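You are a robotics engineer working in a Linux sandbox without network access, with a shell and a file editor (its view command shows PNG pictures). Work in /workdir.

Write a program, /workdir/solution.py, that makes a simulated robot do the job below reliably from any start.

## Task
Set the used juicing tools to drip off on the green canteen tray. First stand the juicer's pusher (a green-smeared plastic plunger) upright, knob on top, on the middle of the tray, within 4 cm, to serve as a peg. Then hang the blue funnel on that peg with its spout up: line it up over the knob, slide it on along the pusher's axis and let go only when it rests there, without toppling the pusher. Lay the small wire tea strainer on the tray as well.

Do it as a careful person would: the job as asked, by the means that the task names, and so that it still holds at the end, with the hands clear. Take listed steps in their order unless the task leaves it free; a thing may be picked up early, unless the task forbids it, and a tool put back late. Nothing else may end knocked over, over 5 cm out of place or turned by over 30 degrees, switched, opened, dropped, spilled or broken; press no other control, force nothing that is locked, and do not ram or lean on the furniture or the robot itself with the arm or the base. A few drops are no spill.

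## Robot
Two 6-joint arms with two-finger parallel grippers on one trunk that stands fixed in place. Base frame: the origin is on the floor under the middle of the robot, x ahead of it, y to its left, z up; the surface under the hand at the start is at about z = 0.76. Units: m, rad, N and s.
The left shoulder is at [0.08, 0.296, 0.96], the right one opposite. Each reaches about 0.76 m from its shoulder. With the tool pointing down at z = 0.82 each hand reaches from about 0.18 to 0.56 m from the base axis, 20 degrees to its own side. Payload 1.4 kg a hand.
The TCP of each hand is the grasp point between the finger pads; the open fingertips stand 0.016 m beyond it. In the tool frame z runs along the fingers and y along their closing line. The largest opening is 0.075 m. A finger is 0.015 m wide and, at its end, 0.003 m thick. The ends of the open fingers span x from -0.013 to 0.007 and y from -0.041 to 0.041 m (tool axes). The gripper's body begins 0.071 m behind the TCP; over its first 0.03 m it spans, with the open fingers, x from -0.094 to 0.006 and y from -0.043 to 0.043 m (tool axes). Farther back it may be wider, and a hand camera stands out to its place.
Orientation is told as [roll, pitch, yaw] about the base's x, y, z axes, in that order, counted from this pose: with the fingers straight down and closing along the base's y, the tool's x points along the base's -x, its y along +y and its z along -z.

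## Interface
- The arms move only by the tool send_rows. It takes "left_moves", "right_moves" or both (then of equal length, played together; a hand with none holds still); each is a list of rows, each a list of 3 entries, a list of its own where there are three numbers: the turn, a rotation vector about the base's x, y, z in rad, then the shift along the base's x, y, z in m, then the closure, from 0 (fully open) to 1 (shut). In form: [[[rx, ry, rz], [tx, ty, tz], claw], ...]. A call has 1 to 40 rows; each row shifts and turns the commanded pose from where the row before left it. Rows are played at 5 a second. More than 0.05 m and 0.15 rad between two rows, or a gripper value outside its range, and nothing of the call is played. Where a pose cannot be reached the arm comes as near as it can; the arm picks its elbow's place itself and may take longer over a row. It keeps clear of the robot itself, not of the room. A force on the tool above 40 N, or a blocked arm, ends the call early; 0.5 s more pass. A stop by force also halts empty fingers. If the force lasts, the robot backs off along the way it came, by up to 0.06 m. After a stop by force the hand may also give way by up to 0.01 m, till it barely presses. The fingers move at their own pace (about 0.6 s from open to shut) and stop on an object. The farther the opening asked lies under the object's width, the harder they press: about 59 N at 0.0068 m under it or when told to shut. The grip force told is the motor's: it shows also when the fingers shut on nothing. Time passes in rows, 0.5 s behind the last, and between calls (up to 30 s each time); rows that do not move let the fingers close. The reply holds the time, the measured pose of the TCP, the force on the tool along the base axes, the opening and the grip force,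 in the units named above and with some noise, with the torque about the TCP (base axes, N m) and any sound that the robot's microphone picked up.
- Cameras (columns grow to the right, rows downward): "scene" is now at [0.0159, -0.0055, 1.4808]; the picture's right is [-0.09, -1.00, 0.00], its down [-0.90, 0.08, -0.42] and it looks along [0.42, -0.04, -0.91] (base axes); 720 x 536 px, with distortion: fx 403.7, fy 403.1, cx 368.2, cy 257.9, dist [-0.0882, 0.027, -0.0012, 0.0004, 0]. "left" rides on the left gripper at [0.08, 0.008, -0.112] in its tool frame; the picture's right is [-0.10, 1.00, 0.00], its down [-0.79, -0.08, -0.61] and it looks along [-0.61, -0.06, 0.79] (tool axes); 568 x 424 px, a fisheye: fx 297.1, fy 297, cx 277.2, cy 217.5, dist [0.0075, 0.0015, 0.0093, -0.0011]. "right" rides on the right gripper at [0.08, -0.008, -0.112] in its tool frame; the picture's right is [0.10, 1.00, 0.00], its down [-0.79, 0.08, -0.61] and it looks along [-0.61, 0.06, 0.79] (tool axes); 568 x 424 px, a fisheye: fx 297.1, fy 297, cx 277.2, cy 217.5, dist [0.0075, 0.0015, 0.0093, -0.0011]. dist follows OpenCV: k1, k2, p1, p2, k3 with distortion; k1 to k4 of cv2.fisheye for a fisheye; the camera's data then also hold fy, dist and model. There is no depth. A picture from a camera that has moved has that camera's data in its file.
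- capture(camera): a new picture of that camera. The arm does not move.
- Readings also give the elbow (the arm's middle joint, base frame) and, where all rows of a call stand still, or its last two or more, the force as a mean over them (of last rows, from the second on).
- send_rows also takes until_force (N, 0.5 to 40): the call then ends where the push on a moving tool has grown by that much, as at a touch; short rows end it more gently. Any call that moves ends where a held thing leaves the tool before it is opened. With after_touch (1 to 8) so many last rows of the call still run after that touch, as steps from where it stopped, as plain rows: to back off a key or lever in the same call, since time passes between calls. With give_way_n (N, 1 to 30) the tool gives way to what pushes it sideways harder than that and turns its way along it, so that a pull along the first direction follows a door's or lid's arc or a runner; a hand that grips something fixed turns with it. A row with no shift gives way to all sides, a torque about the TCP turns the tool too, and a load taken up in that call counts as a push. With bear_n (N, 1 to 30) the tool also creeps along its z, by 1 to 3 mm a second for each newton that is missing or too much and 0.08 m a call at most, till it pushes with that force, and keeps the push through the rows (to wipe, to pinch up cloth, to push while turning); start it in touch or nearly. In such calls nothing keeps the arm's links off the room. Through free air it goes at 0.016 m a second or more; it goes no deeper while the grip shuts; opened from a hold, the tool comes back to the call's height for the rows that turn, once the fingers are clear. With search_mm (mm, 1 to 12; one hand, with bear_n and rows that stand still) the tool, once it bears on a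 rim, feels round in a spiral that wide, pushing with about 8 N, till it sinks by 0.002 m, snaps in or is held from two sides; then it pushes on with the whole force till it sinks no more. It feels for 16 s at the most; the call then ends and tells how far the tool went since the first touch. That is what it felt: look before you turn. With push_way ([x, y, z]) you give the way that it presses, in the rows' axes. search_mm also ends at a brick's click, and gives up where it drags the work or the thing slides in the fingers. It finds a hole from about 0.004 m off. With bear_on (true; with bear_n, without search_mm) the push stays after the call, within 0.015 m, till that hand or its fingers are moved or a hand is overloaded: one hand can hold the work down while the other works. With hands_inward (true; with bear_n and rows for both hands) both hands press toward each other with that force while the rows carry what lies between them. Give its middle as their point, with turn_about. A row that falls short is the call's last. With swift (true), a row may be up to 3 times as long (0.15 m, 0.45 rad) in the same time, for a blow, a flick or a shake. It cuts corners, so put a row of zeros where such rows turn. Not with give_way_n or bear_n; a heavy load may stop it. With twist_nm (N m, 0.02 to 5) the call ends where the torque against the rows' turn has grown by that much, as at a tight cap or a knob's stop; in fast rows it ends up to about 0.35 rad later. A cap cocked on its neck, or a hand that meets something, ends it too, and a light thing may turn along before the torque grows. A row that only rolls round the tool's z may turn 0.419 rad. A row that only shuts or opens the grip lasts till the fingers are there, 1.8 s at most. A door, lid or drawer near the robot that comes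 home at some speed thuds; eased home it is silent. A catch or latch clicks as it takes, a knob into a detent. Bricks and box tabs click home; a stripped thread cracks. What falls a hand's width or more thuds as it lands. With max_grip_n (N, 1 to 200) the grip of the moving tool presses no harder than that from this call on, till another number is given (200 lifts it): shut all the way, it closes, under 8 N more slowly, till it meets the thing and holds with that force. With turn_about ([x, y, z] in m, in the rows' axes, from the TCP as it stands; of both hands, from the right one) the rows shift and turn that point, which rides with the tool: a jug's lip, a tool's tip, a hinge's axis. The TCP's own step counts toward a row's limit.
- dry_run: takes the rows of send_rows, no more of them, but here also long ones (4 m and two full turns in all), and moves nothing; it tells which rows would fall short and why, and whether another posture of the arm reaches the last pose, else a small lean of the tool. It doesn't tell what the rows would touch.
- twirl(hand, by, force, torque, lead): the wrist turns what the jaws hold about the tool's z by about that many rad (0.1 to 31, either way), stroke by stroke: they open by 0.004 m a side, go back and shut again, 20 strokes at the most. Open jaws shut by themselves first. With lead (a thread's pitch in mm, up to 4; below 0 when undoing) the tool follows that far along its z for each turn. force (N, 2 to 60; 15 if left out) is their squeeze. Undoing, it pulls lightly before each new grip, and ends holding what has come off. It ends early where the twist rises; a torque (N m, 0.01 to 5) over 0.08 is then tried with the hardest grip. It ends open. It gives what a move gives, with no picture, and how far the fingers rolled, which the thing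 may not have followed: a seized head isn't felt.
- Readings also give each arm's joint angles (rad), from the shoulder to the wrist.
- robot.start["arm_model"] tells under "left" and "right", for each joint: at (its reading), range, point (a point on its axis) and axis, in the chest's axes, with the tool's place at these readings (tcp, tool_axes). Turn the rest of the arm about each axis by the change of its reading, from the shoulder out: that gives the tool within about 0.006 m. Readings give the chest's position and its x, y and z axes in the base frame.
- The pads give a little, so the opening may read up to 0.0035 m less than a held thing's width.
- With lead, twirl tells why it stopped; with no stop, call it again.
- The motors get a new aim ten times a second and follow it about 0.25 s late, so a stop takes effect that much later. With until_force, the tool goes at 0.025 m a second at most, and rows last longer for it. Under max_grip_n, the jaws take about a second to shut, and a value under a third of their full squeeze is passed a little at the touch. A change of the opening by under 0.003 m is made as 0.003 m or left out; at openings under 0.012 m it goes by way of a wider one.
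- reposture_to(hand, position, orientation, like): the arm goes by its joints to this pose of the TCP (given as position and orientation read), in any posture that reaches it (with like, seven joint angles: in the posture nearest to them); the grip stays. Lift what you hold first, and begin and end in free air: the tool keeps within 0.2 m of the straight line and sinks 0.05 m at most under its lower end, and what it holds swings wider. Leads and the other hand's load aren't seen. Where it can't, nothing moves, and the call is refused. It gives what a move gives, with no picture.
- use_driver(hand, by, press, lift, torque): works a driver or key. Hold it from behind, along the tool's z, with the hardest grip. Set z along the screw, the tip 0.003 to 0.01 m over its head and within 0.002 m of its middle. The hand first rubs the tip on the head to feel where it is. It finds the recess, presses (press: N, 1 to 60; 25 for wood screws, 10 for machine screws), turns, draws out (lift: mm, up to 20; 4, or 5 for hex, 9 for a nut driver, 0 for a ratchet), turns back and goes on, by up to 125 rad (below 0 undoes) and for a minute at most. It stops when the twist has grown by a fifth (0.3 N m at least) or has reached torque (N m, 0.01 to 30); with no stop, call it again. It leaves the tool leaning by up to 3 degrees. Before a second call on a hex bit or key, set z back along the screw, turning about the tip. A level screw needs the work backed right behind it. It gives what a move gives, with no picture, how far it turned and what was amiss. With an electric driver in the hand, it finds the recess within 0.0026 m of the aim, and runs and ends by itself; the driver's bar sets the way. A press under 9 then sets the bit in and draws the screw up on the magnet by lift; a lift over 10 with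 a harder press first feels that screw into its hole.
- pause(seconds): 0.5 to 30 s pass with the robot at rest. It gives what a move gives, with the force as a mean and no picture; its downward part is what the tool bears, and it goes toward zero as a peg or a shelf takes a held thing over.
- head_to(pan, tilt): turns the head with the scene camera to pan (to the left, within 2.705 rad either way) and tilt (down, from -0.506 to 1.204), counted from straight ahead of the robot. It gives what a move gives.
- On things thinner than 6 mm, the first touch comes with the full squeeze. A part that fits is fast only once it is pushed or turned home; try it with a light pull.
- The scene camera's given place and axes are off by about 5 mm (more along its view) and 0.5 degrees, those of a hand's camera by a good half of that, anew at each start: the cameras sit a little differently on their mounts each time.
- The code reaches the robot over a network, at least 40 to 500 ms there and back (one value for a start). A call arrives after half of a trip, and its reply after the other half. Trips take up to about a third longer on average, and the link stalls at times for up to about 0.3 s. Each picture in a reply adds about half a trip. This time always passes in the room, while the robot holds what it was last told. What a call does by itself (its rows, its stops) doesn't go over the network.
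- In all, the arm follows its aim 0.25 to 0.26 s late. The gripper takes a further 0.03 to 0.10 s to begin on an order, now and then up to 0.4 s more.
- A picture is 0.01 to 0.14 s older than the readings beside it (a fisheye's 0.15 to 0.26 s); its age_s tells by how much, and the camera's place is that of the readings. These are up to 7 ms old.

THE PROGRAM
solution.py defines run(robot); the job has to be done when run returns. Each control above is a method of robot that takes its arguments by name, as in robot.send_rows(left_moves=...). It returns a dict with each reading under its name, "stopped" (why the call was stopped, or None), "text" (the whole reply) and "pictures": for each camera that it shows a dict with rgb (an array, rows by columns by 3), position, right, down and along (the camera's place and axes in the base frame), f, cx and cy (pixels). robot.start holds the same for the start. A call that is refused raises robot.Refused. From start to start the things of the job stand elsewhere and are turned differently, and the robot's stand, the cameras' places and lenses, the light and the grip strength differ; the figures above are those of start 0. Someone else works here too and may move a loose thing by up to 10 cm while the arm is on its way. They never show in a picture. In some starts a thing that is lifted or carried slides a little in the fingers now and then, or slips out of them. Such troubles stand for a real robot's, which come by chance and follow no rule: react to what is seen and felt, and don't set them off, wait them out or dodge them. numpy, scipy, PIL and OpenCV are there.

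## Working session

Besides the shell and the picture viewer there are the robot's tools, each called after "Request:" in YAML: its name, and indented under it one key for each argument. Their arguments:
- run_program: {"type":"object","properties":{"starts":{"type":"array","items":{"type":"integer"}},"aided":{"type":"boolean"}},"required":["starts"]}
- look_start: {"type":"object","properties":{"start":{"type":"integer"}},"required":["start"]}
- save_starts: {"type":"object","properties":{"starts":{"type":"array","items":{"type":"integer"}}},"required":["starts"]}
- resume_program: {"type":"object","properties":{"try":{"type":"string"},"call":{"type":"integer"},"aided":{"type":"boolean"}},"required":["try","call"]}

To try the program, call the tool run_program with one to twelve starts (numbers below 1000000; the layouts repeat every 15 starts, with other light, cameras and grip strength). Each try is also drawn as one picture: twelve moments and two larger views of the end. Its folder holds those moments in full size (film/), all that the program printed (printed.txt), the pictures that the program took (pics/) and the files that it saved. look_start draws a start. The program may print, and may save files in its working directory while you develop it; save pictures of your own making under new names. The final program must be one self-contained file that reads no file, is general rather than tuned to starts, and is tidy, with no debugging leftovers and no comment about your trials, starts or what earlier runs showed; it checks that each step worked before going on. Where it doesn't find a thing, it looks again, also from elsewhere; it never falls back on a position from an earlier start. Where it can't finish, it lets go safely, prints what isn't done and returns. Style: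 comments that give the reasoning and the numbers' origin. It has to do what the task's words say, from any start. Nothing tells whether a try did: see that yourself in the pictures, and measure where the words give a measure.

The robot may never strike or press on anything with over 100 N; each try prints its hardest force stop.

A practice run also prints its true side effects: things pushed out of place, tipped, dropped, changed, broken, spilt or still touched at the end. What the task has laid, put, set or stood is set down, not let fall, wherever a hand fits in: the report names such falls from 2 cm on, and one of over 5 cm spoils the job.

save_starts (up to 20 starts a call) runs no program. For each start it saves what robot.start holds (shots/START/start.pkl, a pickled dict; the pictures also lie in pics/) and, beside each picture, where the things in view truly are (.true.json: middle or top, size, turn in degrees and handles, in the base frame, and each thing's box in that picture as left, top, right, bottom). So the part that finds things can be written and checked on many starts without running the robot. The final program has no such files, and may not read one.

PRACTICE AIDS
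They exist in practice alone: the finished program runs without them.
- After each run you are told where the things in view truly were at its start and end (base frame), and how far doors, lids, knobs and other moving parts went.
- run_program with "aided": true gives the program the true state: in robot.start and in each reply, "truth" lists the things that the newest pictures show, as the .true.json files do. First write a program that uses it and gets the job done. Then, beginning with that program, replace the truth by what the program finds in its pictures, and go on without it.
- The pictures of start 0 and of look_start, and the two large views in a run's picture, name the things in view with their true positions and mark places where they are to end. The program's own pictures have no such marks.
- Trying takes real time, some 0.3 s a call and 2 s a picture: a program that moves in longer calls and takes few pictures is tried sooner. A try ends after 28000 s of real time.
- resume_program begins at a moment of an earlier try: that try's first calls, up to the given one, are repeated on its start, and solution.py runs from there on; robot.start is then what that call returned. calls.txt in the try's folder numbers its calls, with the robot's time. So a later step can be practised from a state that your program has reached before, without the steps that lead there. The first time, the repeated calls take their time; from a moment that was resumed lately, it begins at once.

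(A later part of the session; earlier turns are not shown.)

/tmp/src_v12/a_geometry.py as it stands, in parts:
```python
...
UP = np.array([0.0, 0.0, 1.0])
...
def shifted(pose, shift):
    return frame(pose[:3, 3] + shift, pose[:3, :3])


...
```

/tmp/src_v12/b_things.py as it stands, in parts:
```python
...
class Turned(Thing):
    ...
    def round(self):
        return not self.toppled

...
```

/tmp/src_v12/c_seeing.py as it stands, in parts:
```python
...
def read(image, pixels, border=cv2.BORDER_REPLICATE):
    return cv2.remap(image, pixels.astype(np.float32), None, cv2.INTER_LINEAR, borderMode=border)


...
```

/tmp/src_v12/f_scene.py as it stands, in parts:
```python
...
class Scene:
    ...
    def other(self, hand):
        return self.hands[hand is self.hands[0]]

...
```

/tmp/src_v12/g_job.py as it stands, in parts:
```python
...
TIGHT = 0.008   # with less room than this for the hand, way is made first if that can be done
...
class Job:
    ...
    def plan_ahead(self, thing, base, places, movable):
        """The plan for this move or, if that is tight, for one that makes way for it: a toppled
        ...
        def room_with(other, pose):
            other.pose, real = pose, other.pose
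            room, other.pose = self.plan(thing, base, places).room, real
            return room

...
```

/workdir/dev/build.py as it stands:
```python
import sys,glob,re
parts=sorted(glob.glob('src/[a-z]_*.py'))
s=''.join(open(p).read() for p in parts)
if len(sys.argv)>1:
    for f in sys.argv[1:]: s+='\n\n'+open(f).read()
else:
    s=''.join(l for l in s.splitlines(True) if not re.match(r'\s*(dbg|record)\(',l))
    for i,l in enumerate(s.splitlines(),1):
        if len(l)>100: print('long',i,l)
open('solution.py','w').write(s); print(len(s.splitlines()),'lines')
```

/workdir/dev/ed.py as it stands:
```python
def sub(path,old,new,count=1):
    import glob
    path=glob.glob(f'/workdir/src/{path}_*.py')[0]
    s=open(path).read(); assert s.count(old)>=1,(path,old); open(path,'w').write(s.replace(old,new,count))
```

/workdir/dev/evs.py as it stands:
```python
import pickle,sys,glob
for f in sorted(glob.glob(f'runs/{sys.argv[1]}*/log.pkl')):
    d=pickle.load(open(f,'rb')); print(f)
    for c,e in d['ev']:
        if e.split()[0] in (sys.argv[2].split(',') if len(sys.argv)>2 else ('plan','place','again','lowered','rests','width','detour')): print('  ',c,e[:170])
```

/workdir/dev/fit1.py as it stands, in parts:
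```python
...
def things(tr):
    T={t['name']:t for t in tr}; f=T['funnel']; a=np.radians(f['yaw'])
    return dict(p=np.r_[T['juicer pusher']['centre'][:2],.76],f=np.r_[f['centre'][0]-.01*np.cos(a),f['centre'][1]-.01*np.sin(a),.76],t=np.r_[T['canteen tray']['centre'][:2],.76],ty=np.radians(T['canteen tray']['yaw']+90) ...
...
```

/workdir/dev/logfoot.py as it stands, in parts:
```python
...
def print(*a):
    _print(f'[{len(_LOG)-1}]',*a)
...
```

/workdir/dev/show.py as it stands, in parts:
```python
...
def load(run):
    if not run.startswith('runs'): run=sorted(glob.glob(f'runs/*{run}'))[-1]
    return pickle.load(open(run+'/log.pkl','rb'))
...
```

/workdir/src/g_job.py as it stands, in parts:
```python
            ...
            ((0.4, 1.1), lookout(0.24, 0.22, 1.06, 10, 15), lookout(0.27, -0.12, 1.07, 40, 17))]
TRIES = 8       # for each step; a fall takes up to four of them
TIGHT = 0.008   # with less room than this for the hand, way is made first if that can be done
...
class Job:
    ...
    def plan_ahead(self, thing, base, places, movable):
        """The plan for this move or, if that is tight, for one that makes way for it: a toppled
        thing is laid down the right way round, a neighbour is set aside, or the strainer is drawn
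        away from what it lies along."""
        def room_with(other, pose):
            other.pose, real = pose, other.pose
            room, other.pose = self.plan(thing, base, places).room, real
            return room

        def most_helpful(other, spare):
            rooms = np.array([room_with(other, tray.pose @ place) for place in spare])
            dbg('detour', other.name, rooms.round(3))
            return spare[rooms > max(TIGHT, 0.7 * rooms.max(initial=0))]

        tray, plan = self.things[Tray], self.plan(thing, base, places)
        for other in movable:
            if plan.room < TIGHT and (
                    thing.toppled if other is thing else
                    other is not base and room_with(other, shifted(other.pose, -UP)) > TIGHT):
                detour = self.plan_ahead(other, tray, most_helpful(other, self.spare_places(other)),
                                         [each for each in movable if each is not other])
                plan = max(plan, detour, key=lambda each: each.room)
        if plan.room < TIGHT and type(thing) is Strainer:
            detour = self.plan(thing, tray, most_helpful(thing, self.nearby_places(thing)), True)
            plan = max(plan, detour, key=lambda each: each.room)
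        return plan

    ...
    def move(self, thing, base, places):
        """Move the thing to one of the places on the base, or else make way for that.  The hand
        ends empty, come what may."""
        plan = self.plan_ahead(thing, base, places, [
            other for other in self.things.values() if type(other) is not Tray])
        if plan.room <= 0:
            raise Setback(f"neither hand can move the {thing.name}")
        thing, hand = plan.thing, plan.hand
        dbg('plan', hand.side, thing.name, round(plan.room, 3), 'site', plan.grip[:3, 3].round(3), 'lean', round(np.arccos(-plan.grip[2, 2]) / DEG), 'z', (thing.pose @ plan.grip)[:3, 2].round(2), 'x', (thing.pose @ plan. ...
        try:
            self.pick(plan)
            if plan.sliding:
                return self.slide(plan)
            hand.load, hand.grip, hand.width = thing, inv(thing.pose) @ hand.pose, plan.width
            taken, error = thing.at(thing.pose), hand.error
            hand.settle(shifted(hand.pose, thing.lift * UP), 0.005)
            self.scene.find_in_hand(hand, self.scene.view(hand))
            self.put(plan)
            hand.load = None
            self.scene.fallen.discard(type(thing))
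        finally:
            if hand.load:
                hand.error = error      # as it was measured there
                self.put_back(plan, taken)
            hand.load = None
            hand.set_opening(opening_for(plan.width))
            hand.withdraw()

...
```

```bash
cd /workdir; cat dev/moved5.py; echo ------; cat dev/moved3.py; echo -----; cat dev/mkres.py; cat dev/ed.py; cat runs/044_start139/calls.txt | sed -n 105,160p | awk '{printf "%s:%s:%s ", $1,$2,$4} END{print ""}'
```

```text
exec(open('dev/moved3.py').read().split("if __name__=='__main__':\n    with")[0].replace("if __name__=='__main__':\\n  for M","if __name__=='__main__':\\n  for M"))
if __name__=='__main__':
    allm=[x for x in pickle.load(open('/tmp/moved0.pkl','rb')) if x['kind']!='strainer']
    todo=allm
    print(len(allm),len(todo),flush=True)
    with Pool(2) as pool: res=pool.map(redo3,todo,1)
    pickle.dump(res,open('/tmp/moved5.pkl','wb')); report(res); print('slides',sum(bool(x['sliding']) for x in res),'max dt',max(x['dt'] for x in res))
------
import sys; sys.argv=sys.argv[:1]
exec(open('dev/moved2.py').read().split("if __name__=='__main__':\n  for M")[0])
def redo3(x):
    rng=np.random.default_rng([x['n'],x['seed']]); job,j=setup(x['n'],rng); th=job.things; tray=th[Tray]; kind=KIND[x['kind']]
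    if kind is not Pusher: th[Pusher].pose=tray.pose@frame(Tray.floor*UP)
    if kind is Strainer: th[Funnel].pose=th[Pusher].pose@frame(Funnel.seat*UP)
    t=th[kind]; got=[]
    if x.get('pose') is not None: t.pose=x['pose']
    job.move=lambda thing,base,places: got.append(job.plan_ahead(thing,base,places,[o for o in th.values() if type(o) is not Tray]))
    t0=time.time(); {Pusher:job.stand_pusher,Funnel:job.hang_funnel,Strainer:job.lay_strainer}[kind](); dt=time.time()-t0
    p=got[0]; real=None
    if p.room>0:
        B=p.hand.balls([approach(p.thing,p.grip,s) for s in (0,0.25,0.6,1)],opening_for(p.width))[0].reshape(-1,4); real=(true_gap2(B[:,:3],j)-B[:,3]).min()
    return dict(x,j=j,pose=t.pose,room=p.room,real=real,grip=p.grip,detour=p.thing is not None and p.thing is not t,gap=true_gap2(t.cloud(),j).min(),sliding=p.sliding,dt=dt,side=p.hand and p.hand.side)
if __name__=='__main__':
    with Pool(os.cpu_count()) as pool:
        res=pool.map(redo3,[dict(n=n,seed=0,kind=k) for k in ('pusher','funnel','strainer') for n in range(15)],1)
        for x in res: print(x['kind'],x['n'],x['side'],round(x['room'],3),x['grip'][:3,3].round(3),x['grip'][:3,2].round(2),x['detour'],x['sliding'],round(x['dt'],1),flush=True)
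-----
import sys,pickle
st=dict(pickle.load(open(f'shots/{sys.argv[1]}/start.pkl','rb')))
st['pictures']={k:{a:(b.tolist() if hasattr(b,'tolist') else b) for a,b in v.items() if a!='rgb'} for k,v in st['pictures'].items()}
st.pop('truth',None); st.pop('text',None)
open('dev/res.py','w').write('_S='+repr(st)+'''
_init=Job.__init__
def _i(s,robot):
    now=robot.start; st=dict(_S); st['pictures']={k:dict(v,rgb=np.full((8,8,3),99,np.uint8)) for k,v in st['pictures'].items()}
    robot.start=st; _init(s,robot); robot.start=now
def _rise(s):
    r=s.robot.pause(seconds=0.5)
    for h in s.hands:
        h.note(r); h.aim=h.reading; h.calibrate()
Job.__init__=_i; Job.rise=_rise
''')
def sub(path,old,new,count=1):
    import glob
    path=glob.glob(f'/workdir/src/{path}_*.py')[0]
    s=open(path).read(); assert s.count(old)>=1,(path,old); open(path,'w').write(s.replace(old,new,count))
105:146.8:send_rows 106:148.0:send_rows 107:149.2:send_rows 108:150.3:send_rows 109:151.5:send_rows 110:152.7:send_rows 111:154.0:send_rows 112:154.1:capture 113:154.2:capture 114:154.4:capture 115:156.6:send_rows 116:158.9:send_rows 117:160.0:head_to 118:165.0:send_rows 119:166.3:send_rows 120:166.4:capture 121:166.6:capture 122:166.7:capture 123:174.8:send_rows 124:176.2:send_rows 125:176.3:capture 126:178.1:send_rows 127:180.3:send_rows 128:181.3:head_to 129:184.7:send_rows 130:186.1:send_rows 131:186.2:capture 132:186.3:capture 133:186.4:capture 134:210.0:send_rows 135:211.5:send_rows 136:211.5:capture 137:213.4:send_rows 138:213.5:capture 139:215.7:send_rows 140:216.8:send_rows 141:216.9:capture 142:218.5:send_rows 143:220.9:send_rows 144:222.1:head_to 145:227.1:send_rows 146:228.4:send_rows 147:228.5:capture 148:228.7:capture 149:228.8:capture 150:236.4:send_rows 151:237.8:send_rows 152:237.9:capture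 153:239.9:send_rows 154:240.0:capture 155:242.2:send_rows 156:242.3:capture 157:244.5:send_rows 158:244.5:capture 159:246.7:send_rows 160:249.0:send_rows 
```

```bash
cd /workdir; cat dev/moved4.py; echo ----; sed -n 1,60p dev/moved2.py; ls -la /tmp/moved*.pkl; nproc
```

```text
exec(open('dev/moved3.py').read().split("if __name__=='__main__':\n    with")[0].replace("if __name__=='__main__':\\n  for M","if __name__=='__main__':\\n  for M"))
if __name__=='__main__':
    allm=[x for x in pickle.load(open('/tmp/moved0.pkl','rb')) if x['kind']=='strainer']
    todo=[x for x in allm if x['room']<0.012 or x['pose'][0,3]<0.25]
    print(len(allm),len(todo),flush=True)
    with Pool(2) as pool: res=pool.map(redo3,todo,1)
    pickle.dump(res,open('/tmp/moved4.pkl','wb')); report(res); print('slides',sum(bool(x['sliding']) for x in res),'max dt',max(x['dt'] for x in res))
----
import sys
A2=sys.argv[1:]
exec(open('dev/moved.py').read().split("if __name__=='__main__':\n    kinds")[0])
_tg=true_gap
def true_gap2(P,j):
    x,y,z=(P-[j[0],j[1],0]).T
    r=0.072; q=np.c_[np.abs(x+0.022)-(0.128-r),np.abs(y)-(0.079-r)]
    body=norm(np.maximum(q,0),axis=1)+np.minimum(q.max(1),0)-r
    body=np.where(z>0.99,np.hypot(np.maximum(body,0),z-0.99),body)
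    boxes=np.array([[(-0.178,-0.028,0.795),(-0.1,0.028,0.82)],[(-0.06,-0.092,0.81),(-0.03,0.092,0.935)]])
    cup=np.minimum(np.hypot(x-0.007,y-0.137),np.hypot(x-0.159,y))-0.045+np.maximum(z-0.89,0)
    return np.minimum(np.minimum(body,cup),gaps_to_boxes(np.c_[x,y,z],boxes))
def redo(x):
    rng=np.random.default_rng([x['n'],x['seed']]); job,j=setup(x['n'],rng); th=job.things; tray=th[Tray]; kind=KIND[x['kind']]
    if kind is not Pusher: th[Pusher].pose=tray.pose@frame(Tray.floor*UP)
    if kind is Strainer: th[Funnel].pose=th[Pusher].pose@frame(Funnel.seat*UP)
    t=th[kind]; t.pose=x['pose']; got=[]
    job.move=lambda thing,base,places: got.append(job.plan_ahead(thing,base,places,[o for o in th.values() if type(o) is not Tray]))
    {Pusher:job.stand_pusher,Funnel:job.hang_funnel,Strainer:job.lay_strainer}[kind]()
    p=got[0]; real=None
    if p.room>0:
        B=p.hand.balls([approach(p.thing,p.grip,s) for s in (0,0.25,0.6,1)],opening_for(p.width))[0].reshape(-1,4); real=(true_gap2(B[:,:3],j)-B[:,3]).min()
    return dict(x,room=p.room,real=real,grip=p.grip,detour=p.thing is not None and p.thing is not t,gap=true_gap2(t.cloud(),j).min())
def report(res,verbose=True):
    for k in ('pusher','funnel','strainer'):
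        r=[x for x in res if x['kind']==k]
        if not r: continue
        rooms=np.array([x['room'] for x in r]); real=np.array([x['real'] for x in r if x['real'] is not None])
        print(k,len(r),'none',(rooms<=0).sum(),'tight',((rooms>0)&(rooms<0.005)).sum(),'detours',sum(x['detour'] for x in r),'true gap <5mm',(real<0.005).sum(),'min',real.min().round(4),flush=True)
        for x in r:
            if x['room']<=0 and verbose: print('  ',x['n'],x['seed'],'at',x['pose'][:2,3].round(3),'rel',(x['pose'][:2,3]-x['j']).round(3),'yaw',round(np.arctan2(x['pose'][1,0],x['pose'][0,0])/DEG),'gap',x['gap'].round(3))
hard=[x for x in pickle.load(open('/tmp/moved0.pkl','rb')) if x['room']<0.005 or x['real']<0.008]
if __name__=='__main__':
  for M in map(float,A2):
    def fences(lid,tray):
        (x,y)=tray.position[:2]; c=np.array(lid)+[0.078,0.072]; top=COUNTER_Z+0.24
        b=[[(c[0]-dx,c[1]-dy,0),(c[0]+0.093+dx,c[1]+dy,top)] for dx,dy,_ in ring(0.081+M,0,32)[1:8]]
        b+=[[(c[0]-0.109-M,c[1]-0.03-M,0),(c[0],c[1]+0.03+M,0.82+M)],[(c[0]+0.009-M,c[1]-0.092-M,0),(c[0]+0.039+M,c[1],0.935+M)],[(c[0]+0.02,c[1]-0.045-M,0),(c[0]+0.28,c[1]+0.2,0.9)]]
        return b+[[(x + 0.195, -1, 0), (2, y + 0.2, 1.15)],[(x - 0.14, -1, 0), (2, y - 0.24, 1.18)],[(0, 0.56, 0), (2, 2, 2)],[(-1, -1, 0), (0.14, 1, 0.86)]]
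    with Pool(2) as pool: res=pool.map(redo,hard,1)
    print('margin',M); report(res,M<0.006); pickle.dump(res,open(f'/tmp/moved_{M}.pkl','wb'))
-rw-r--r-- 1 agent agent 448877 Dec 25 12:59 /tmp/moved0.pkl
-rw-r--r-- 1 agent agent  90591 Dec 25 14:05 /tmp/moved4.pkl
-rw-r--r-- 1 agent agent  90591 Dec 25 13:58 /tmp/moved4_tipped.pkl
-rw-r--r-- 1 agent agent 348398 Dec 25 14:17 /tmp/moved5.pkl
-rw-r--r-- 1 agent agent  68596 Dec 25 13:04 /tmp/moved_0.005.pkl
-rw-r--r-- 1 agent agent  65623 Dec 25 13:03 /tmp/moved_0.012.pkl
2
```

```bash
cd /workdir; python3 - <<'E'
exec(open('/workdir/dev/ed.py').read())
sub('g','''TRIES = 8       # for each step;''','''TOOLS = [Pusher, Funnel, Strainer]      # in the order of their steps
TRIES = 8       # for each step;''')
sub('g','''            if plan.room < TIGHT and (
                    thing.toppled if other is thing else
                    other is not base and room_with(other, shifted(other.pose, -UP)) > TIGHT):
''','''            if plan.room < TIGHT and (thing.toppled if other is thing else
                                      room_with(other, shifted(other.pose, -UP)) > TIGHT):
''')
sub('g','''        """Move the thing to one of the places on the base, or else make way for that.  The hand
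        ends empty, come what may."""
        plan = self.plan_ahead(thing, base, places, [
            other for other in self.things.values() if type(other) is not Tray])
''','''        """Move the thing to one of the places on the base, or else make way for that, without
        undoing an earlier step.  The hand ends empty, come what may."""
        plan = self.plan_ahead(thing, base, places, [
            other for kind, other in self.things.items()
            if kind in TOOLS[TOOLS.index(type(thing)):]])
''')
E
python3 - <<'E'
import pickle
r=pickle.load(open('/tmp/moved4.pkl','rb'))
print(len(r),'detours via other thing',sum(x['detour'] for x in r),'slides',sum(bool(x['sliding']) for x in r),'none',sum(x['room']<=0 for x in r))
E
cp /tmp/moved4.pkl /tmp/moved4_old.pkl
sed -i 's/\[o for o in th.values() if type(o) is not Tray\]/[o for k,o in th.items() if k in TOOLS[TOOLS.index(type(thing)):]]/' dev/moved3.py; head -12 dev/moved.py | cut -c1-200; time python3 dev/moved4.py
```

```text
155 detours via other thing 4 slides 62 none 1
import os; os.environ['OMP_NUM_THREADS']='1'; os.environ['OPENBLAS_NUM_THREADS']='1'
import sys
ARGS=sys.argv[1:]
src=open('dev/fence.py').read().split("if __name__=='__main__':\n  out")[0]; exec(src)
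from multiprocessing import Pool
class R:
    def __init__(s,n): s.start=pickle.load(open(f'shots/{n}/start.pkl','rb'))
def true_gap(P,j):
    """gap of points to the real juicer (rounded front), pulp handle, latches, cup"""
    x,y,z=(P-[j[0],j[1],0]).T
    r=0.06; q=np.c_[np.abs(x)-(0.15-r),np.abs(y)-(0.079-r)]
    body=norm(np.maximum(q,0),axis=1)+np.minimum(q.max(1),0)-r
300 155
Still running in the background as job /tmp/bash_jobs.1000/1ba81fbe91e0 (pid 14841).
```

```bash
cat /tmp/bash_jobs.1000/1ba81fbe91e0/stdout | tail -8; cd /workdir; python3 - <<'E'
import pickle
a=pickle.load(open('/tmp/moved4_old.pkl','rb')); b=pickle.load(open('/tmp/moved4.pkl','rb'))
for x,y in zip(a,b):
    if x['detour'] or abs(x['room']-y['room'])>1e-4: print(x['n'],x['seed'],x['pose'][:2,3].round(3),round(x['room'],3),x['detour'],'->',round(y['room'],3),y['detour'],y['sliding'])
E
sed -n '/def fences/,/^def /p' src/*.py | head -40
```

```text
    """gap of points to the real juicer (rounded front), pulp handle, latches, cup"""
    x,y,z=(P-[j[0],j[1],0]).T
    r=0.06; q=np.c_[np.abs(x)-(0.15-r),np.abs(y)-(0.079-r)]
    body=norm(np.maximum(q,0),axis=1)+np.minimum(q.max(1),0)-r
300 155
strainer 155 none 1 tight 1 detours 0 true gap <5mm 0 min 0.0093
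   4 2 at [0.318 0.421] rel [-0.216  0.054] yaw -75 gap 0.014
slides 65 max dt 50.79830574989319
2 10 [0.423 0.245] 0.021 True -> 0.04 False True
2 16 [0.415 0.259] 0.021 True -> 0.036 False True
3 17 [0.391 0.215] 0.029 False -> 0.035 False True
3 18 [0.417 0.18 ] 0.021 True -> 0.058 False True
4 1 [0.304 0.393] 0.033 False -> 0.033 False True
4 3 [0.318 0.404] 0.02 False -> 0.02 False True
4 6 [0.311 0.402] 0.036 False -> 0.036 False True
6 2 [0.34 0.41] 0.02 True -> 0.052 False True
6 3 [0.37  0.344] 0.029 False -> 0.029 False True
6 4 [0.368 0.354] 0.028 False -> 0.028 False True
6 10 [0.384 0.317] 0.055 False -> 0.055 False True
6 12 [0.385 0.309] 0.031 False -> 0.03 False True
6 17 [0.354 0.391] 0.035 False -> 0.035 False True
7 12 [0.275 0.206] 0.032 False -> 0.033 False True
7 16 [0.219 0.175] 0.04 False -> 0.041 False True
8 6 [0.281 0.187] 0.035 False -> 0.036 False True
9 5 [0.224 0.254] 0.009 False -> 0.006 False False
12 4 [0.369 0.244] 0.036 False -> 0.036 False True
12 6 [0.344 0.217] 0.066 False -> 0.065 False True
12 7 [0.386 0.198] 0.06 False -> 0.06 False True
12 8 [0.424 0.184] 0.039 False -> 0.04 False True
12 14 [0.357 0.218] 0.062 False -> 0.061 False True
12 17 [0.42  0.091] 0.049 False -> 0.051 False True
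12 18 [0.357 0.217] 0.062 False -> 0.061 False True
13 6 [0.376 0.161] 0.058 False -> 0.059 False True
13 15 [0.321 0.25 ] 0.067 False -> 0.066 False True
13 18 [0.328 0.237] 0.035 False -> 0.028 False True
14 0 [0.283 0.457] 0.036 False -> 0.036 False True
14 5 [0.279 0.428] 0.019 False -> 0.019 False True
14 6 [0.272 0.47 ] 0.026 False -> 0.027 False True
14 8 [0.254 0.426] 0.014 False -> 0.011 False True
14 9 [0.282 0.453] 0.015 False -> 0.012 False True
14 10 [0.255 0.457] 0.014 False -> 0.014 False True
14 11 [0.235 0.435] 0.006 False -> 0.006 False True
14 15 [0.283 0.459] 0.015 False -> 0.013 False True
14 16 [0.281 0.422] 0.015 False -> 0.016 False True
def fences(lid, tray):
    """The boxes, given the least x and y of the lid's green.

    The juicer's ends are half round, of radius 0.081 m, about two axes 0.093 m apart.  The green
    tells the front axis to about 0.004 m, and three times that is added all round.
    """
    (x, y), axis = tray.position[:2], np.r_[lid + [0.078, 0.072], COUNTER_Z]
    juicer = [[(-dx, -dy, 0), (0.093 + dx, dy, 0.24)] for dx, dy, _ in ring(0.093, 0, 32)[1:8]]
    beside = [[(-0.121, -0.042, 0), (0, 0.042, 0.072)],     # the handle of its pulp box
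              [(0.02, -0.057, 0), (0.28, 1, 0.24)],         # the cups behind and left of it
              [(-1, 0.243, 0), (2, 2, 2)]]                  # the partition on the left
    return [*(axis + np.array(juicer + beside)),
            [(x + 0.195, -1, 0), (2, y + 0.2, 1.15)],
            [(x - 0.14, -1, 0), (2, y - 0.24, 1.18)],
            [(-1, -1, 0), (0.165, 1, 0.87)]]                # the robot's stand, as dry_run tells it


def candidates(views, kind, height, boxes):
```

Request:
save_starts:
  starts: [139]

```text
shots/139: start.pkl, pics/000_scene.true.json, pics/000_right.true.json, pics/000_left.true.json
```

```bash
cd /workdir; python3 dev/mkres.py 139; python3 dev/build.py dev/res.py dev/logfoot.py
```

```text
1674 lines
```

Request:
resume_program:
  try: "044_start139"
  call: 130

```text
start 139: the program ran to its end; ended at 404 s after 129 calls; force stops 0; side effects: none; picture: runs/047_start139/film.png
truly, at the start (base frame, m): juicer pusher middle [0.627, 0.179, 0.833], turned -175.0 degrees; serving tray top [0.44, -0.14, 0.764], turned -90.0 degrees; funnel middle [0.411, 0.183, 0.822], turned -95.0 degrees; tea strainer middle [0.275, 0.307, 0.784], turned 92.0 degrees; pulp lump middle [0.405, 0.371, 0.792], turned 99.0 degrees; pulp box middle [0.406, 0.367, 0.805], turned -90.0 degrees; right juicer latch middle [0.489, 0.283, 0.89], turned to 0.0 degrees (shut 0.0, open 28.0); pulp lump middle [0.408, 0.379, 0.78], turned -89.0 degrees; canteen tray middle [0.44, -0.14, 0.771], turned -90.0 degrees; sealer drawer middle [0.366, -0.512, 0.822], slid to 0.0 (shut 0.0, open 0.125); cup sealer middle [0.402, -0.507, 0.97], turned -90.0 degrees; juicer lid middle [0.512, 0.367, 0.947], turned -90.0 degrees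; juicer middle [0.534, 0.367, 0.835], turned -90.0 degrees; tool drawer middle [0.438, 0.2, 0.647], slid to 0.0 (shut 0.0, open 0.34); film roll middle [0.406, -0.512, 1.152], turned to -0.0 degrees (shut 0.0, open 360.0); plastic cup middle [0.541, 0.504, 0.823], turned 110.0 degrees
truly, at the end (base frame, m): juicer pusher middle [0.44, -0.147, 0.837], turned 135.0 degrees; serving tray top [0.44, -0.14, 0.764], turned -90.0 degrees; funnel middle [0.43, -0.149, 0.914], turned -165.0 degrees; tea strainer middle [0.407, -0.012, 0.788], turned -150.0 degrees; juicer lid middle [0.512, 0.367, 0.947], turned -90.0 degrees; right juicer latch middle [0.489, 0.283, 0.89], turned to 0.0 degrees (shut 0.0, open 28.0); pulp lump middle [0.408, 0.35, 0.795], turned 160.0 degrees; pulp lump middle [0.405, 0.371, 0.792], turned 99.0 degrees; pulp box middle [0.406, 0.367, 0.805], turned -90.0 degrees; left juicer latch middle [0.489, 0.451, 0.89], turned to 0.0 degrees (shut 0.0, open 28.0); film roll middle [0.406, -0.512, 1.152], turned to -0.0 degrees (shut 0.0, open 360.0); pulp lump middle [0.408, 0.379, 0.78], turned -89.0 degrees; sealer plate middle [0.391, -0.512, 0.944], slid to -0.0 (shut 0.0, open 0.026); cup sealer middle [0.402, -0.507, 0.97], turned -90.0 degrees; juicer strainer middle [0.54, 0.361, 0.889], turned -90.0 degrees; pulp lump middle [0.437, 0.383, 0.782], turned 10.0 degrees
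truly, parts that move: right juicer latch turns from 0 (shut) to 28 (open) degrees: 0 at the start, 0 to 0 on the way, 0 at the end; sealer drawer slides from 0 (shut) to 125 (open) mm: 0 at the start, 0 to 0 on the way, 0 at the end; tool drawer slides from 0 (shut) to 340 (open) mm: 0 at the start, 0 to 0 on the way, 0 at the end; film roll turns from 0 (shut) to 360 (open) degrees: -0 at the start, -0 to -0 on the way, -0 at the end; golden syrup bottle flip lid turns from 0 (shut) to 150 (open) degrees: -0 at the start, -0 to -0 on the way, -0 at the end; left juicer latch turns from 0 (shut) to 28 (open) degrees: 0 at the start, 0 to 0 on the way, 0 at the end; sealer plate slides from 0 (shut) to 26 (open) mm: -0 at the start, -0 to -0 on the way, -0 at the end
[129] Done: all three tools are on the tray.
```

```bash
cd /workdir; cp /tmp/solution_044.py solution.py; python3 dev/evs.py 047_start139 plan,evidence,detour,place,width,rests | cut -c1-200
```

```text
runs/047_start139/log.pkl
   7 evidence funnel [ 0.555 -0.382  0.76 ] 0 0.47
   7 evidence funnel [ 0.507 -0.171  0.764] 0 0.64
   7 evidence funnel [0.735 0.01  0.76 ] 0 0.04
   7 evidence funnel [ 0.439 -0.148  0.847] 113 1.04
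   7 evidence funnel [ 0.542 -0.427  0.827] 105 0.17
   7 evidence funnel [ 0.44  -0.148  0.851] 0 1.54
   7 evidence funnel [ 0.548 -0.353  0.847] 0 0.28
   7 evidence funnel [ 0.672 -0.139  0.848] 0 0.39
   7 evidence pusher [ 0.439 -0.147  0.764] 0 0.96
   7 evidence strainer [0.311 0.388 0.76 ] 0 1.59
   7 evidence strainer [ 0.272 -0.048  0.76 ] 0 0.34
   7 evidence strainer [0.813 0.225 0.76 ] 0 0.12
   7 evidence strainer [ 0.256 -0.352  0.76 ] 0 0.55
   7 evidence strainer [ 0.392 -0.105  0.764] 0 0.13
   7 evidence strainer [0.679 0.01  0.76 ] 0 0.5
   7 detour strainer [0.004 0.016 0.028 0.   ]
   7 plan left strainer 0.029 site [ 0.    -0.033  0.041] lean 10 z [ 0.01  0.17 -0.98] x [-0.04 -0.98 -0.17] 1
   19 width 0.0054
   32 evidence funnel [ 0.44  -0.148  0.851] 0 1.51
   32 evidence pusher [ 0.439 -0.147  0.764] 0 0.8
   32 evidence strainer [0.28 0.37 0.76] 0 1.44
   32 detour strainer [0.002 0.028 0.002 0.028]
   32 plan left strainer 0.028 site [ 0.    -0.033  0.041] lean 10 z [-0.06  0.16 -0.98] x [ 0.36 -0.92 -0.17] 2
   46 width 0.0054
   58 evidence funnel [ 0.44  -0.149  0.851] 0 1.51
   58 evidence pusher [ 0.439 -0.147  0.764] 0 0.83
   58 evidence strainer [0.273 0.32  0.76 ] 0 1.41
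   58 plan left strainer 0.022 site [0.066 0.    0.023] lean 10 z [ 0.1  -0.14 -0.98] x [-0.58  0.8  -0.17] 108
   68 width 0.017
   71 place 0.021 [-0.075  0.105  0.004  0.     0.     0.524]
   121 rests True [ 3.7 -1.8  1.1 -1.4  0.3  0.2]
   129 evidence funnel [ 0.44  -0.148  0.851] 0 1.52
   129 evidence pusher [ 0.439 -0.147  0.764] 0 0.83
   129 evidence strainer [ 0.367 -0.035  0.764] 0 1.97
```

View /workdir/runs/047_start139/film.png

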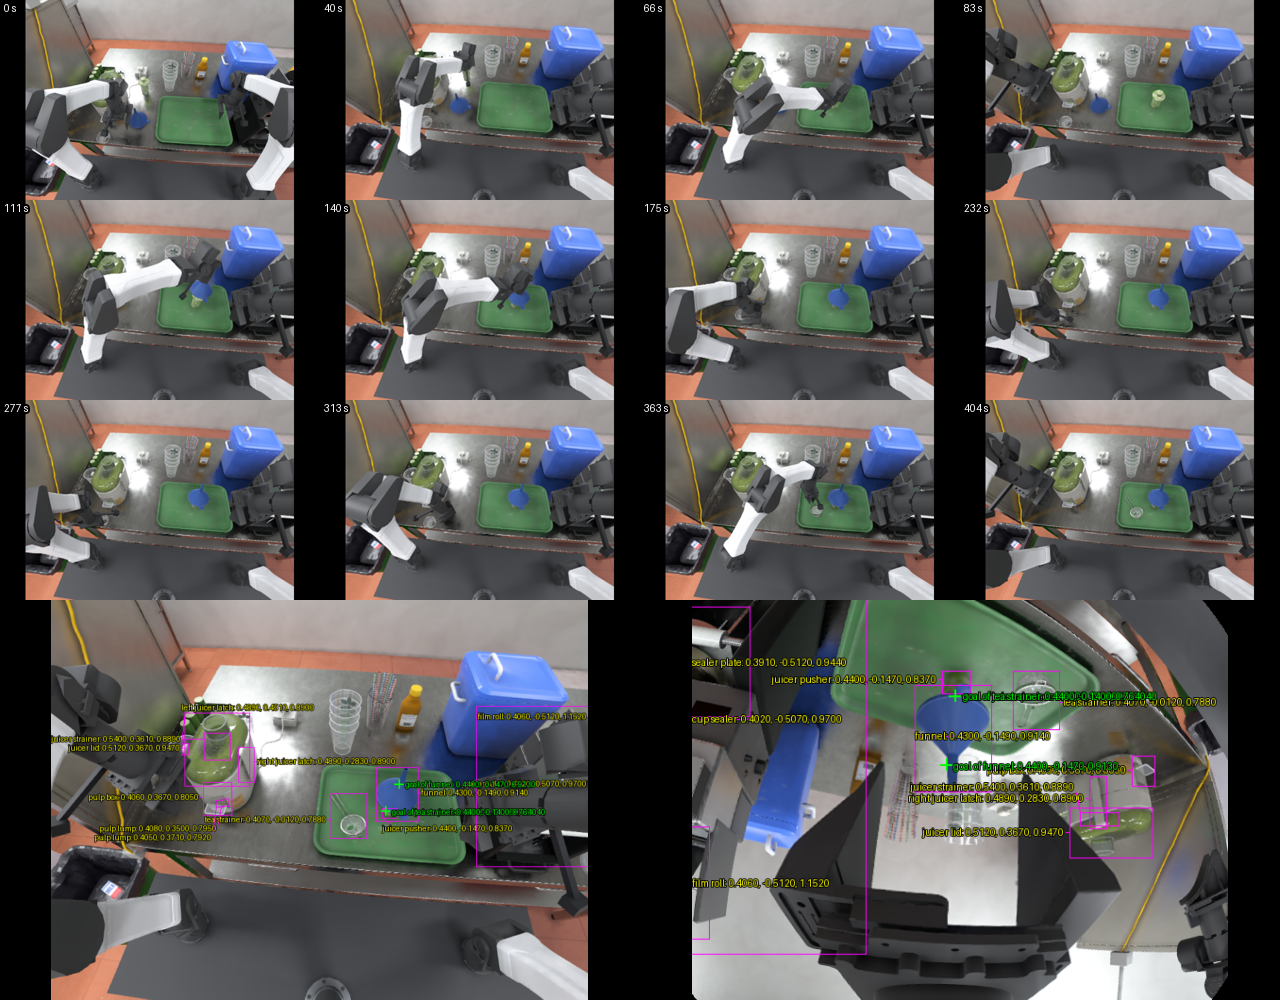

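```bash
cd /workdir; cat src/a_geometry.py src/d_planning.py
```

```text
"""Set the juicing tools to drip off: pusher on the tray, funnel on the pusher, strainer beside.

The program goes round one loop: look at the counter, then do the first step that is still open.
So every step is checked by the next look, and a thing that was moved or has fallen is simply
found again.

The arms' readings are millimetres and degrees off, and there is no depth picture.  So shapes of
the things are fitted to the edges in the pictures, which places hand, load and goal against one
another.  Only the last millimetres down are done by touch.
"""
from collections import namedtuple
from contextlib import suppress
from copy import copy
from functools import cached_property
from itertools import product

import cv2
import numpy as np
from numpy.linalg import inv, norm
from scipy.linalg import block_diag
from scipy.spatial import cKDTree
from scipy.spatial.transform import Rotation

COUNTER_Z = 0.76        # the height of the counter, as given
FULL_OPENING = 0.075    # of the gripper, as given
UP = np.array([0.0, 0.0, 1.0])
DEG = np.pi / 180


class Setback(Exception):
    """A step did not work out: the program looks at the counter anew and goes on from there."""


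# ---------------------------------------------------------------------------------------------
# Poses are 4 x 4 matrices in the base frame; a step is a shift and a rotation vector (6 numbers)

def turn(vector):
    return cv2.Rodrigues(np.asarray(vector, float))[0]


def frame(position=(0, 0, 0), axes=np.eye(3)):
    pose = np.eye(4)
    pose[:3, :3], pose[:3, 3] = axes, position
    return pose


def placed(pose, points):
    return np.asarray(points) @ pose[:3, :3].T + pose[:3, 3]


def stepped(pose, step):
    return frame(pose[:3, 3] + step[:3], turn(step[3:]) @ pose[:3, :3])


def shifted(pose, shift):
    return frame(pose[:3, 3] + shift, pose[:3, :3])


def step_between(a, b):
    turned = Rotation.from_matrix(b[:3, :3] @ a[:3, :3].T).as_rotvec()
    return np.r_[b[:3, 3] - a[:3, 3], turned]


def line_between(a, b, pace):
    """Poses from just after a up to b, at most pace (m) and 4 * pace (rad) apart."""
    step = step_between(a, b)
    count = int(max(norm(step[:3]), norm(step[3:]) / 4) / pace) + 1
    return [stepped(a, step * (i + 1) / count) for i in range(count)]


def spun(pose, spacing):
    """The pose turned all round the vertical through the origin, spacing degrees apart."""
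    return [frame(axes=turn(angle * DEG * UP)) @ pose for angle in range(0, 360, spacing)]


def around(pose, distance):
    """The pose, and the same shifted either way along each axis."""
    return [shifted(pose, distance * way) for way in [0, *np.eye(3), *-np.eye(3)]]


def tilt_of(pose):
    return np.arccos(np.clip(pose[2, 2], -1, 1))


def tool_axes(heading, lean):
    """Fingers down, then swung out by lean towards heading; they close along a level line."""
    return turn(heading * UP) @ turn([0, -lean, 0]) @ np.diag([-1.0, 1.0, -1.0])


def sampled(corners, spacing):
    """Points along a polyline, with its direction at each."""
    corners = np.asarray(corners, float)
    lengths = norm(np.diff(corners, axis=0), axis=1)
    marks = np.r_[0, np.cumsum(lengths)]
    count = max(1, round(marks[-1] / spacing))
    along = (np.arange(count) + 0.5) * marks[-1] / count
    leg = np.searchsorted(marks, along) - 1
    ways = (corners[leg + 1] - corners[leg]) / lengths[leg, None]
    return corners[leg] + ways * (along - marks[leg])[:, None], ways


def ring(radius, z, count=48):
    angles = np.linspace(0, 2 * np.pi, count + 1)
    return np.c_[radius * np.cos(angles), radius * np.sin(angles), np.full(count + 1, z)]


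def gaps_to_boxes(points, boxes):
    """For each point the distance to the nearest of the upright boxes (two corners each)."""
    points = points[..., None, :]
    outside = np.maximum(boxes[:, 0] - points, points - boxes[:, 1])
    return norm(np.maximum(outside, 0), axis=-1).min(-1)


def grid(*axes):
    return np.stack(np.meshgrid(*axes, indexing="ij"), -1).reshape(-1, len(axes))


# ---------------------------------------------------------------------------------------------
# Planning: which poses the arm reaches, and how near it comes to other things

def hand_balls(opening):
    """The gripper as balls (x, y, z, radius) in the tool frame, after its given measures."""
    balls = [(0.088, 0, -0.12, 0.026), (0.05, 0, -0.125, 0.016), (0.02, 0, -0.13, 0.016),  # camera
             (-0.044, 0, -0.125, 0.042), (-0.044, 0, -0.167, 0.042)]                    # motors
    for side in (1, -1):
        balls += [(x, side * 0.025, -0.092, 0.026) for x in (-0.07, -0.044, -0.018)]
        finger = [(-0.002, 0.002, 0.012, 0.004), (-0.008, 0.002, 0.003, 0.006),
                  (0.004, 0.002, 0.009, 0.005), (0.002, 0.003, -0.005, 0.007),
                  (-0.016, 0.003, -0.009, 0.007), (-0.001, 0.005, -0.022, 0.01),
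                  (-0.025, 0.003, -0.024, 0.01), (-0.008, 0.009, -0.048, 0.017),
                  (-0.04, 0.006, -0.05, 0.017)]
        balls += [(x, side * (y + opening / 2), z, r) for x, y, z, r in finger]
    return np.array(balls)


def opening_for(width):
    """The fingers come in with 14 mm to spare on either side, or 10 mm round a thick body."""
    return min(width + 0.028, 0.069)


def backed_off(poses, up, back):
    """The tool's poses moved up and back, though never across the fingers: what lies between
    them when they are open stays untouched."""
    poses = np.array(poses)
    across, along = poses[..., :3, 1], poses[..., :3, 2]
    way = np.multiply.outer(up, UP) - back * along * [1, 1, 0]
    poses[..., :3, 3] += way - across * (way * across).sum(-1, keepdims=True)
    return poses


class Arm:
    """Joint 1 turns an upright plane and joints 2 to 4 swing in it.  The axes of joints 5 and 6
    meet in the wrist, which lies in that plane too, so a pose gives the posture directly."""
    # With less reach to spare the elbow is nearly straight (under 0.43 rad).  Then the joints'
    # friction reads as a large force, and the arm no longer follows its aim.
    least_spare = 0.012

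    def __init__(self, start, side):
        model, chest = start["arm_model"][side], np.array(start["chest position"])
        real = [0, 1, 3, 4, 5, 6]       # the third of the seven joints is a dummy
        points, axis = np.array(model["point"])[real] + chest, np.array(model["axis"][6])
        tool = frame(model["tcp"] + chest, np.transpose(model["tool_axes"]))
        wrist = points[5] + axis * ((points[4] - points[5]) @ axis)
        self.base = np.r_[points[0, :2], points[1, 2]]
        self.lengths = norm(np.diff([self.base, *points[1:4], wrist], axis=0), axis=1)
        self.wrist = placed(inv(tool), wrist)
        ranges, at = np.array(model["range"])[real[1:]], np.array(model["at"])[real[1:]]
        self.half_ranges = np.diff(ranges)[:, 0] / 2
        self.centres = self.posture(tool[None])[1][0] + ranges.mean(1) - at
        self.centres[3:] = 0            # the wrist's joints turn equally far either way

    def posture(self, poses):
        """Shoulder, elbow, joint 4 and wrist; the angles of joints 2 to 6; the reach to spare."""
        offset, upper, fore, neck = self.lengths
        x, _, z, wrist = np.moveaxis(poses[:, :3] @ frame(self.wrist), -1, 0)
        out = (wrist - self.base) * [1, 1, 0]
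        out /= norm(out, axis=1)[:, None]

        def way(dip):
            return out * np.cos(dip)[:, None] - UP * np.sin(dip)[:, None]

        def dip_of(vector):
            return np.arctan2(-vector[:, 2], (vector * out).sum(1))

        shoulder, knuckle = self.base + offset * out, wrist - neck * way(dip_of(z))
        span = norm(knuckle - shoulder, axis=1)
        bend = np.arccos(np.clip((span ** 2 - upper ** 2 - fore ** 2) / (2 * upper * fore), -1, 1))
        dip = dip_of(knuckle - shoulder) - np.arctan2(fore * np.sin(bend),
                                                      upper + fore * np.cos(bend))
        swing = np.arcsin(np.clip(np.cross(out, z)[:, 2], -1, 1))
        roll = np.arccos(np.clip((x * way(dip_of(z) + np.pi / 2)).sum(1), -1, 1))
        return (np.stack([shoulder, shoulder + upper * way(dip), knuckle, wrist], 1),
                np.c_[dip, bend, dip_of(z) - dip - bend, swing, roll], upper + fore - span)

    def within_reach(self, poses):
        """The poses, drawn in towards the shoulder where they would stretch the elbow."""
        joints, _, spare = self.posture(poses)
        inward = joints[:, 0] - joints[:, 2]
        shifts = inward * (np.maximum(self.least_spare - spare, 0) / norm(inward, axis=1))[:, None]
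        return [shifted(pose, shift) for pose, shift in zip(poses, shifts)]

    def links(self, poses):
        """The links as balls, and the leeway to the arm's limits, scaled to compare with gaps:
        0.05 m of reach or 0.3 rad of a joint is as good as a gap of 0.03 m."""
        joints, angles, spare = self.posture(poses)
        free = (self.half_ranges - np.abs(angles - self.centres)).min(1)
        shares = np.array([0.25, 0.5, 0.75, 1])[:, None, None]
        centres = joints[:, None, :-1] + shares * np.diff(joints, axis=1)[:, None]
        centres = centres.reshape(len(poses), -1, 3)
        radii = np.full((*centres.shape[:2], 1), 0.045)     # the links are under 0.09 m thick
        return np.dstack([centres, radii]), np.minimum(0.6 * (spare - self.least_spare), 0.1 * free)


class Room:
    """What has to be kept clear of: upright boxes and the surfaces of things."""

    def __init__(self, boxes, things):
        self.boxes = np.array(boxes)
        self.tree = cKDTree(np.concatenate([thing.cloud() for thing in things]))
        self.tray = next(thing for thing in things if type(thing) is Tray)

    def heights(self, points):
        """For each point its height over the counter or the tray's floor."""
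        on_tray = self.tray.margin(points[..., None, :]) > -0.01
        return points[..., 2] - COUNTER_Z - Tray.floor * on_tray

    def gaps(self, points):
        """For each point the gap to the nearest obstacle but the counter and the tray's floor."""
        to_things = self.tree.query(points, distance_upper_bound=0.12)[0]
        return np.minimum(gaps_to_boxes(points, self.boxes), to_things)


def find_route(start, goal, passable, carrying):
    """The cheapest way start - via - via - goal whose legs are all passable, or None.

    The vias lie above the ends or nearer to the robot.  There the tool keeps its orientation, or
    leans farther out, or points ahead, from where the wrist turns either way within its range.
    While a thing is carried, height costs much, and so does a swerve towards the counter's
    front edge: the thing should not fall far if it slips.
    """
    def cost(a, b):
        way, turning = (b - a)[..., :3, 3], norm((b - a)[..., :3, :3], axis=(-2, -1))
        beyond = ((a + b) / 2 - np.minimum(start, goal))[..., :3, 3]
        risk = np.maximum(beyond[..., 2], 0) + 3 * np.maximum(-beyond[..., 0], 0)
        return (norm(way, axis=-1) + 0.07 * turning
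                + 20 * carrying * risk * norm(way[..., :2], axis=-1))

    def vias(end):
        level = np.cross(end[:3, 2] - 0.1 * end[:3, 0], UP)
        leaned = turn(20 * DEG * level / norm(level)) @ end[:3, :3]
        shifts = grid([0, -0.05, -0.11], [0, 0.05, -0.05], [0, 0.03, 0.07, 0.12, 0.17])
        poses = [frame(end[:3, 3] + shift, axes) for shift in shifts
                 for axes in (end[:3, :3], leaned, tool_axes(0, 25 * DEG))]
        return np.reshape([pose for pose in poses if passable(end, pose)], (-1, 4, 4))

    if passable(start, goal) and not carrying:
        return [goal]
    firsts, lasts = vias(start), vias(goal)
    costs = cost(start, firsts)[:, None] + cost(firsts[:, None], lasts) + cost(lasts, goal)
    for i, j in zip(*np.unravel_index(np.argsort(costs, axis=None), costs.shape)):
        if passable(firsts[i], lasts[j]):
            return [firsts[i], lasts[j], goal]
    return None
```

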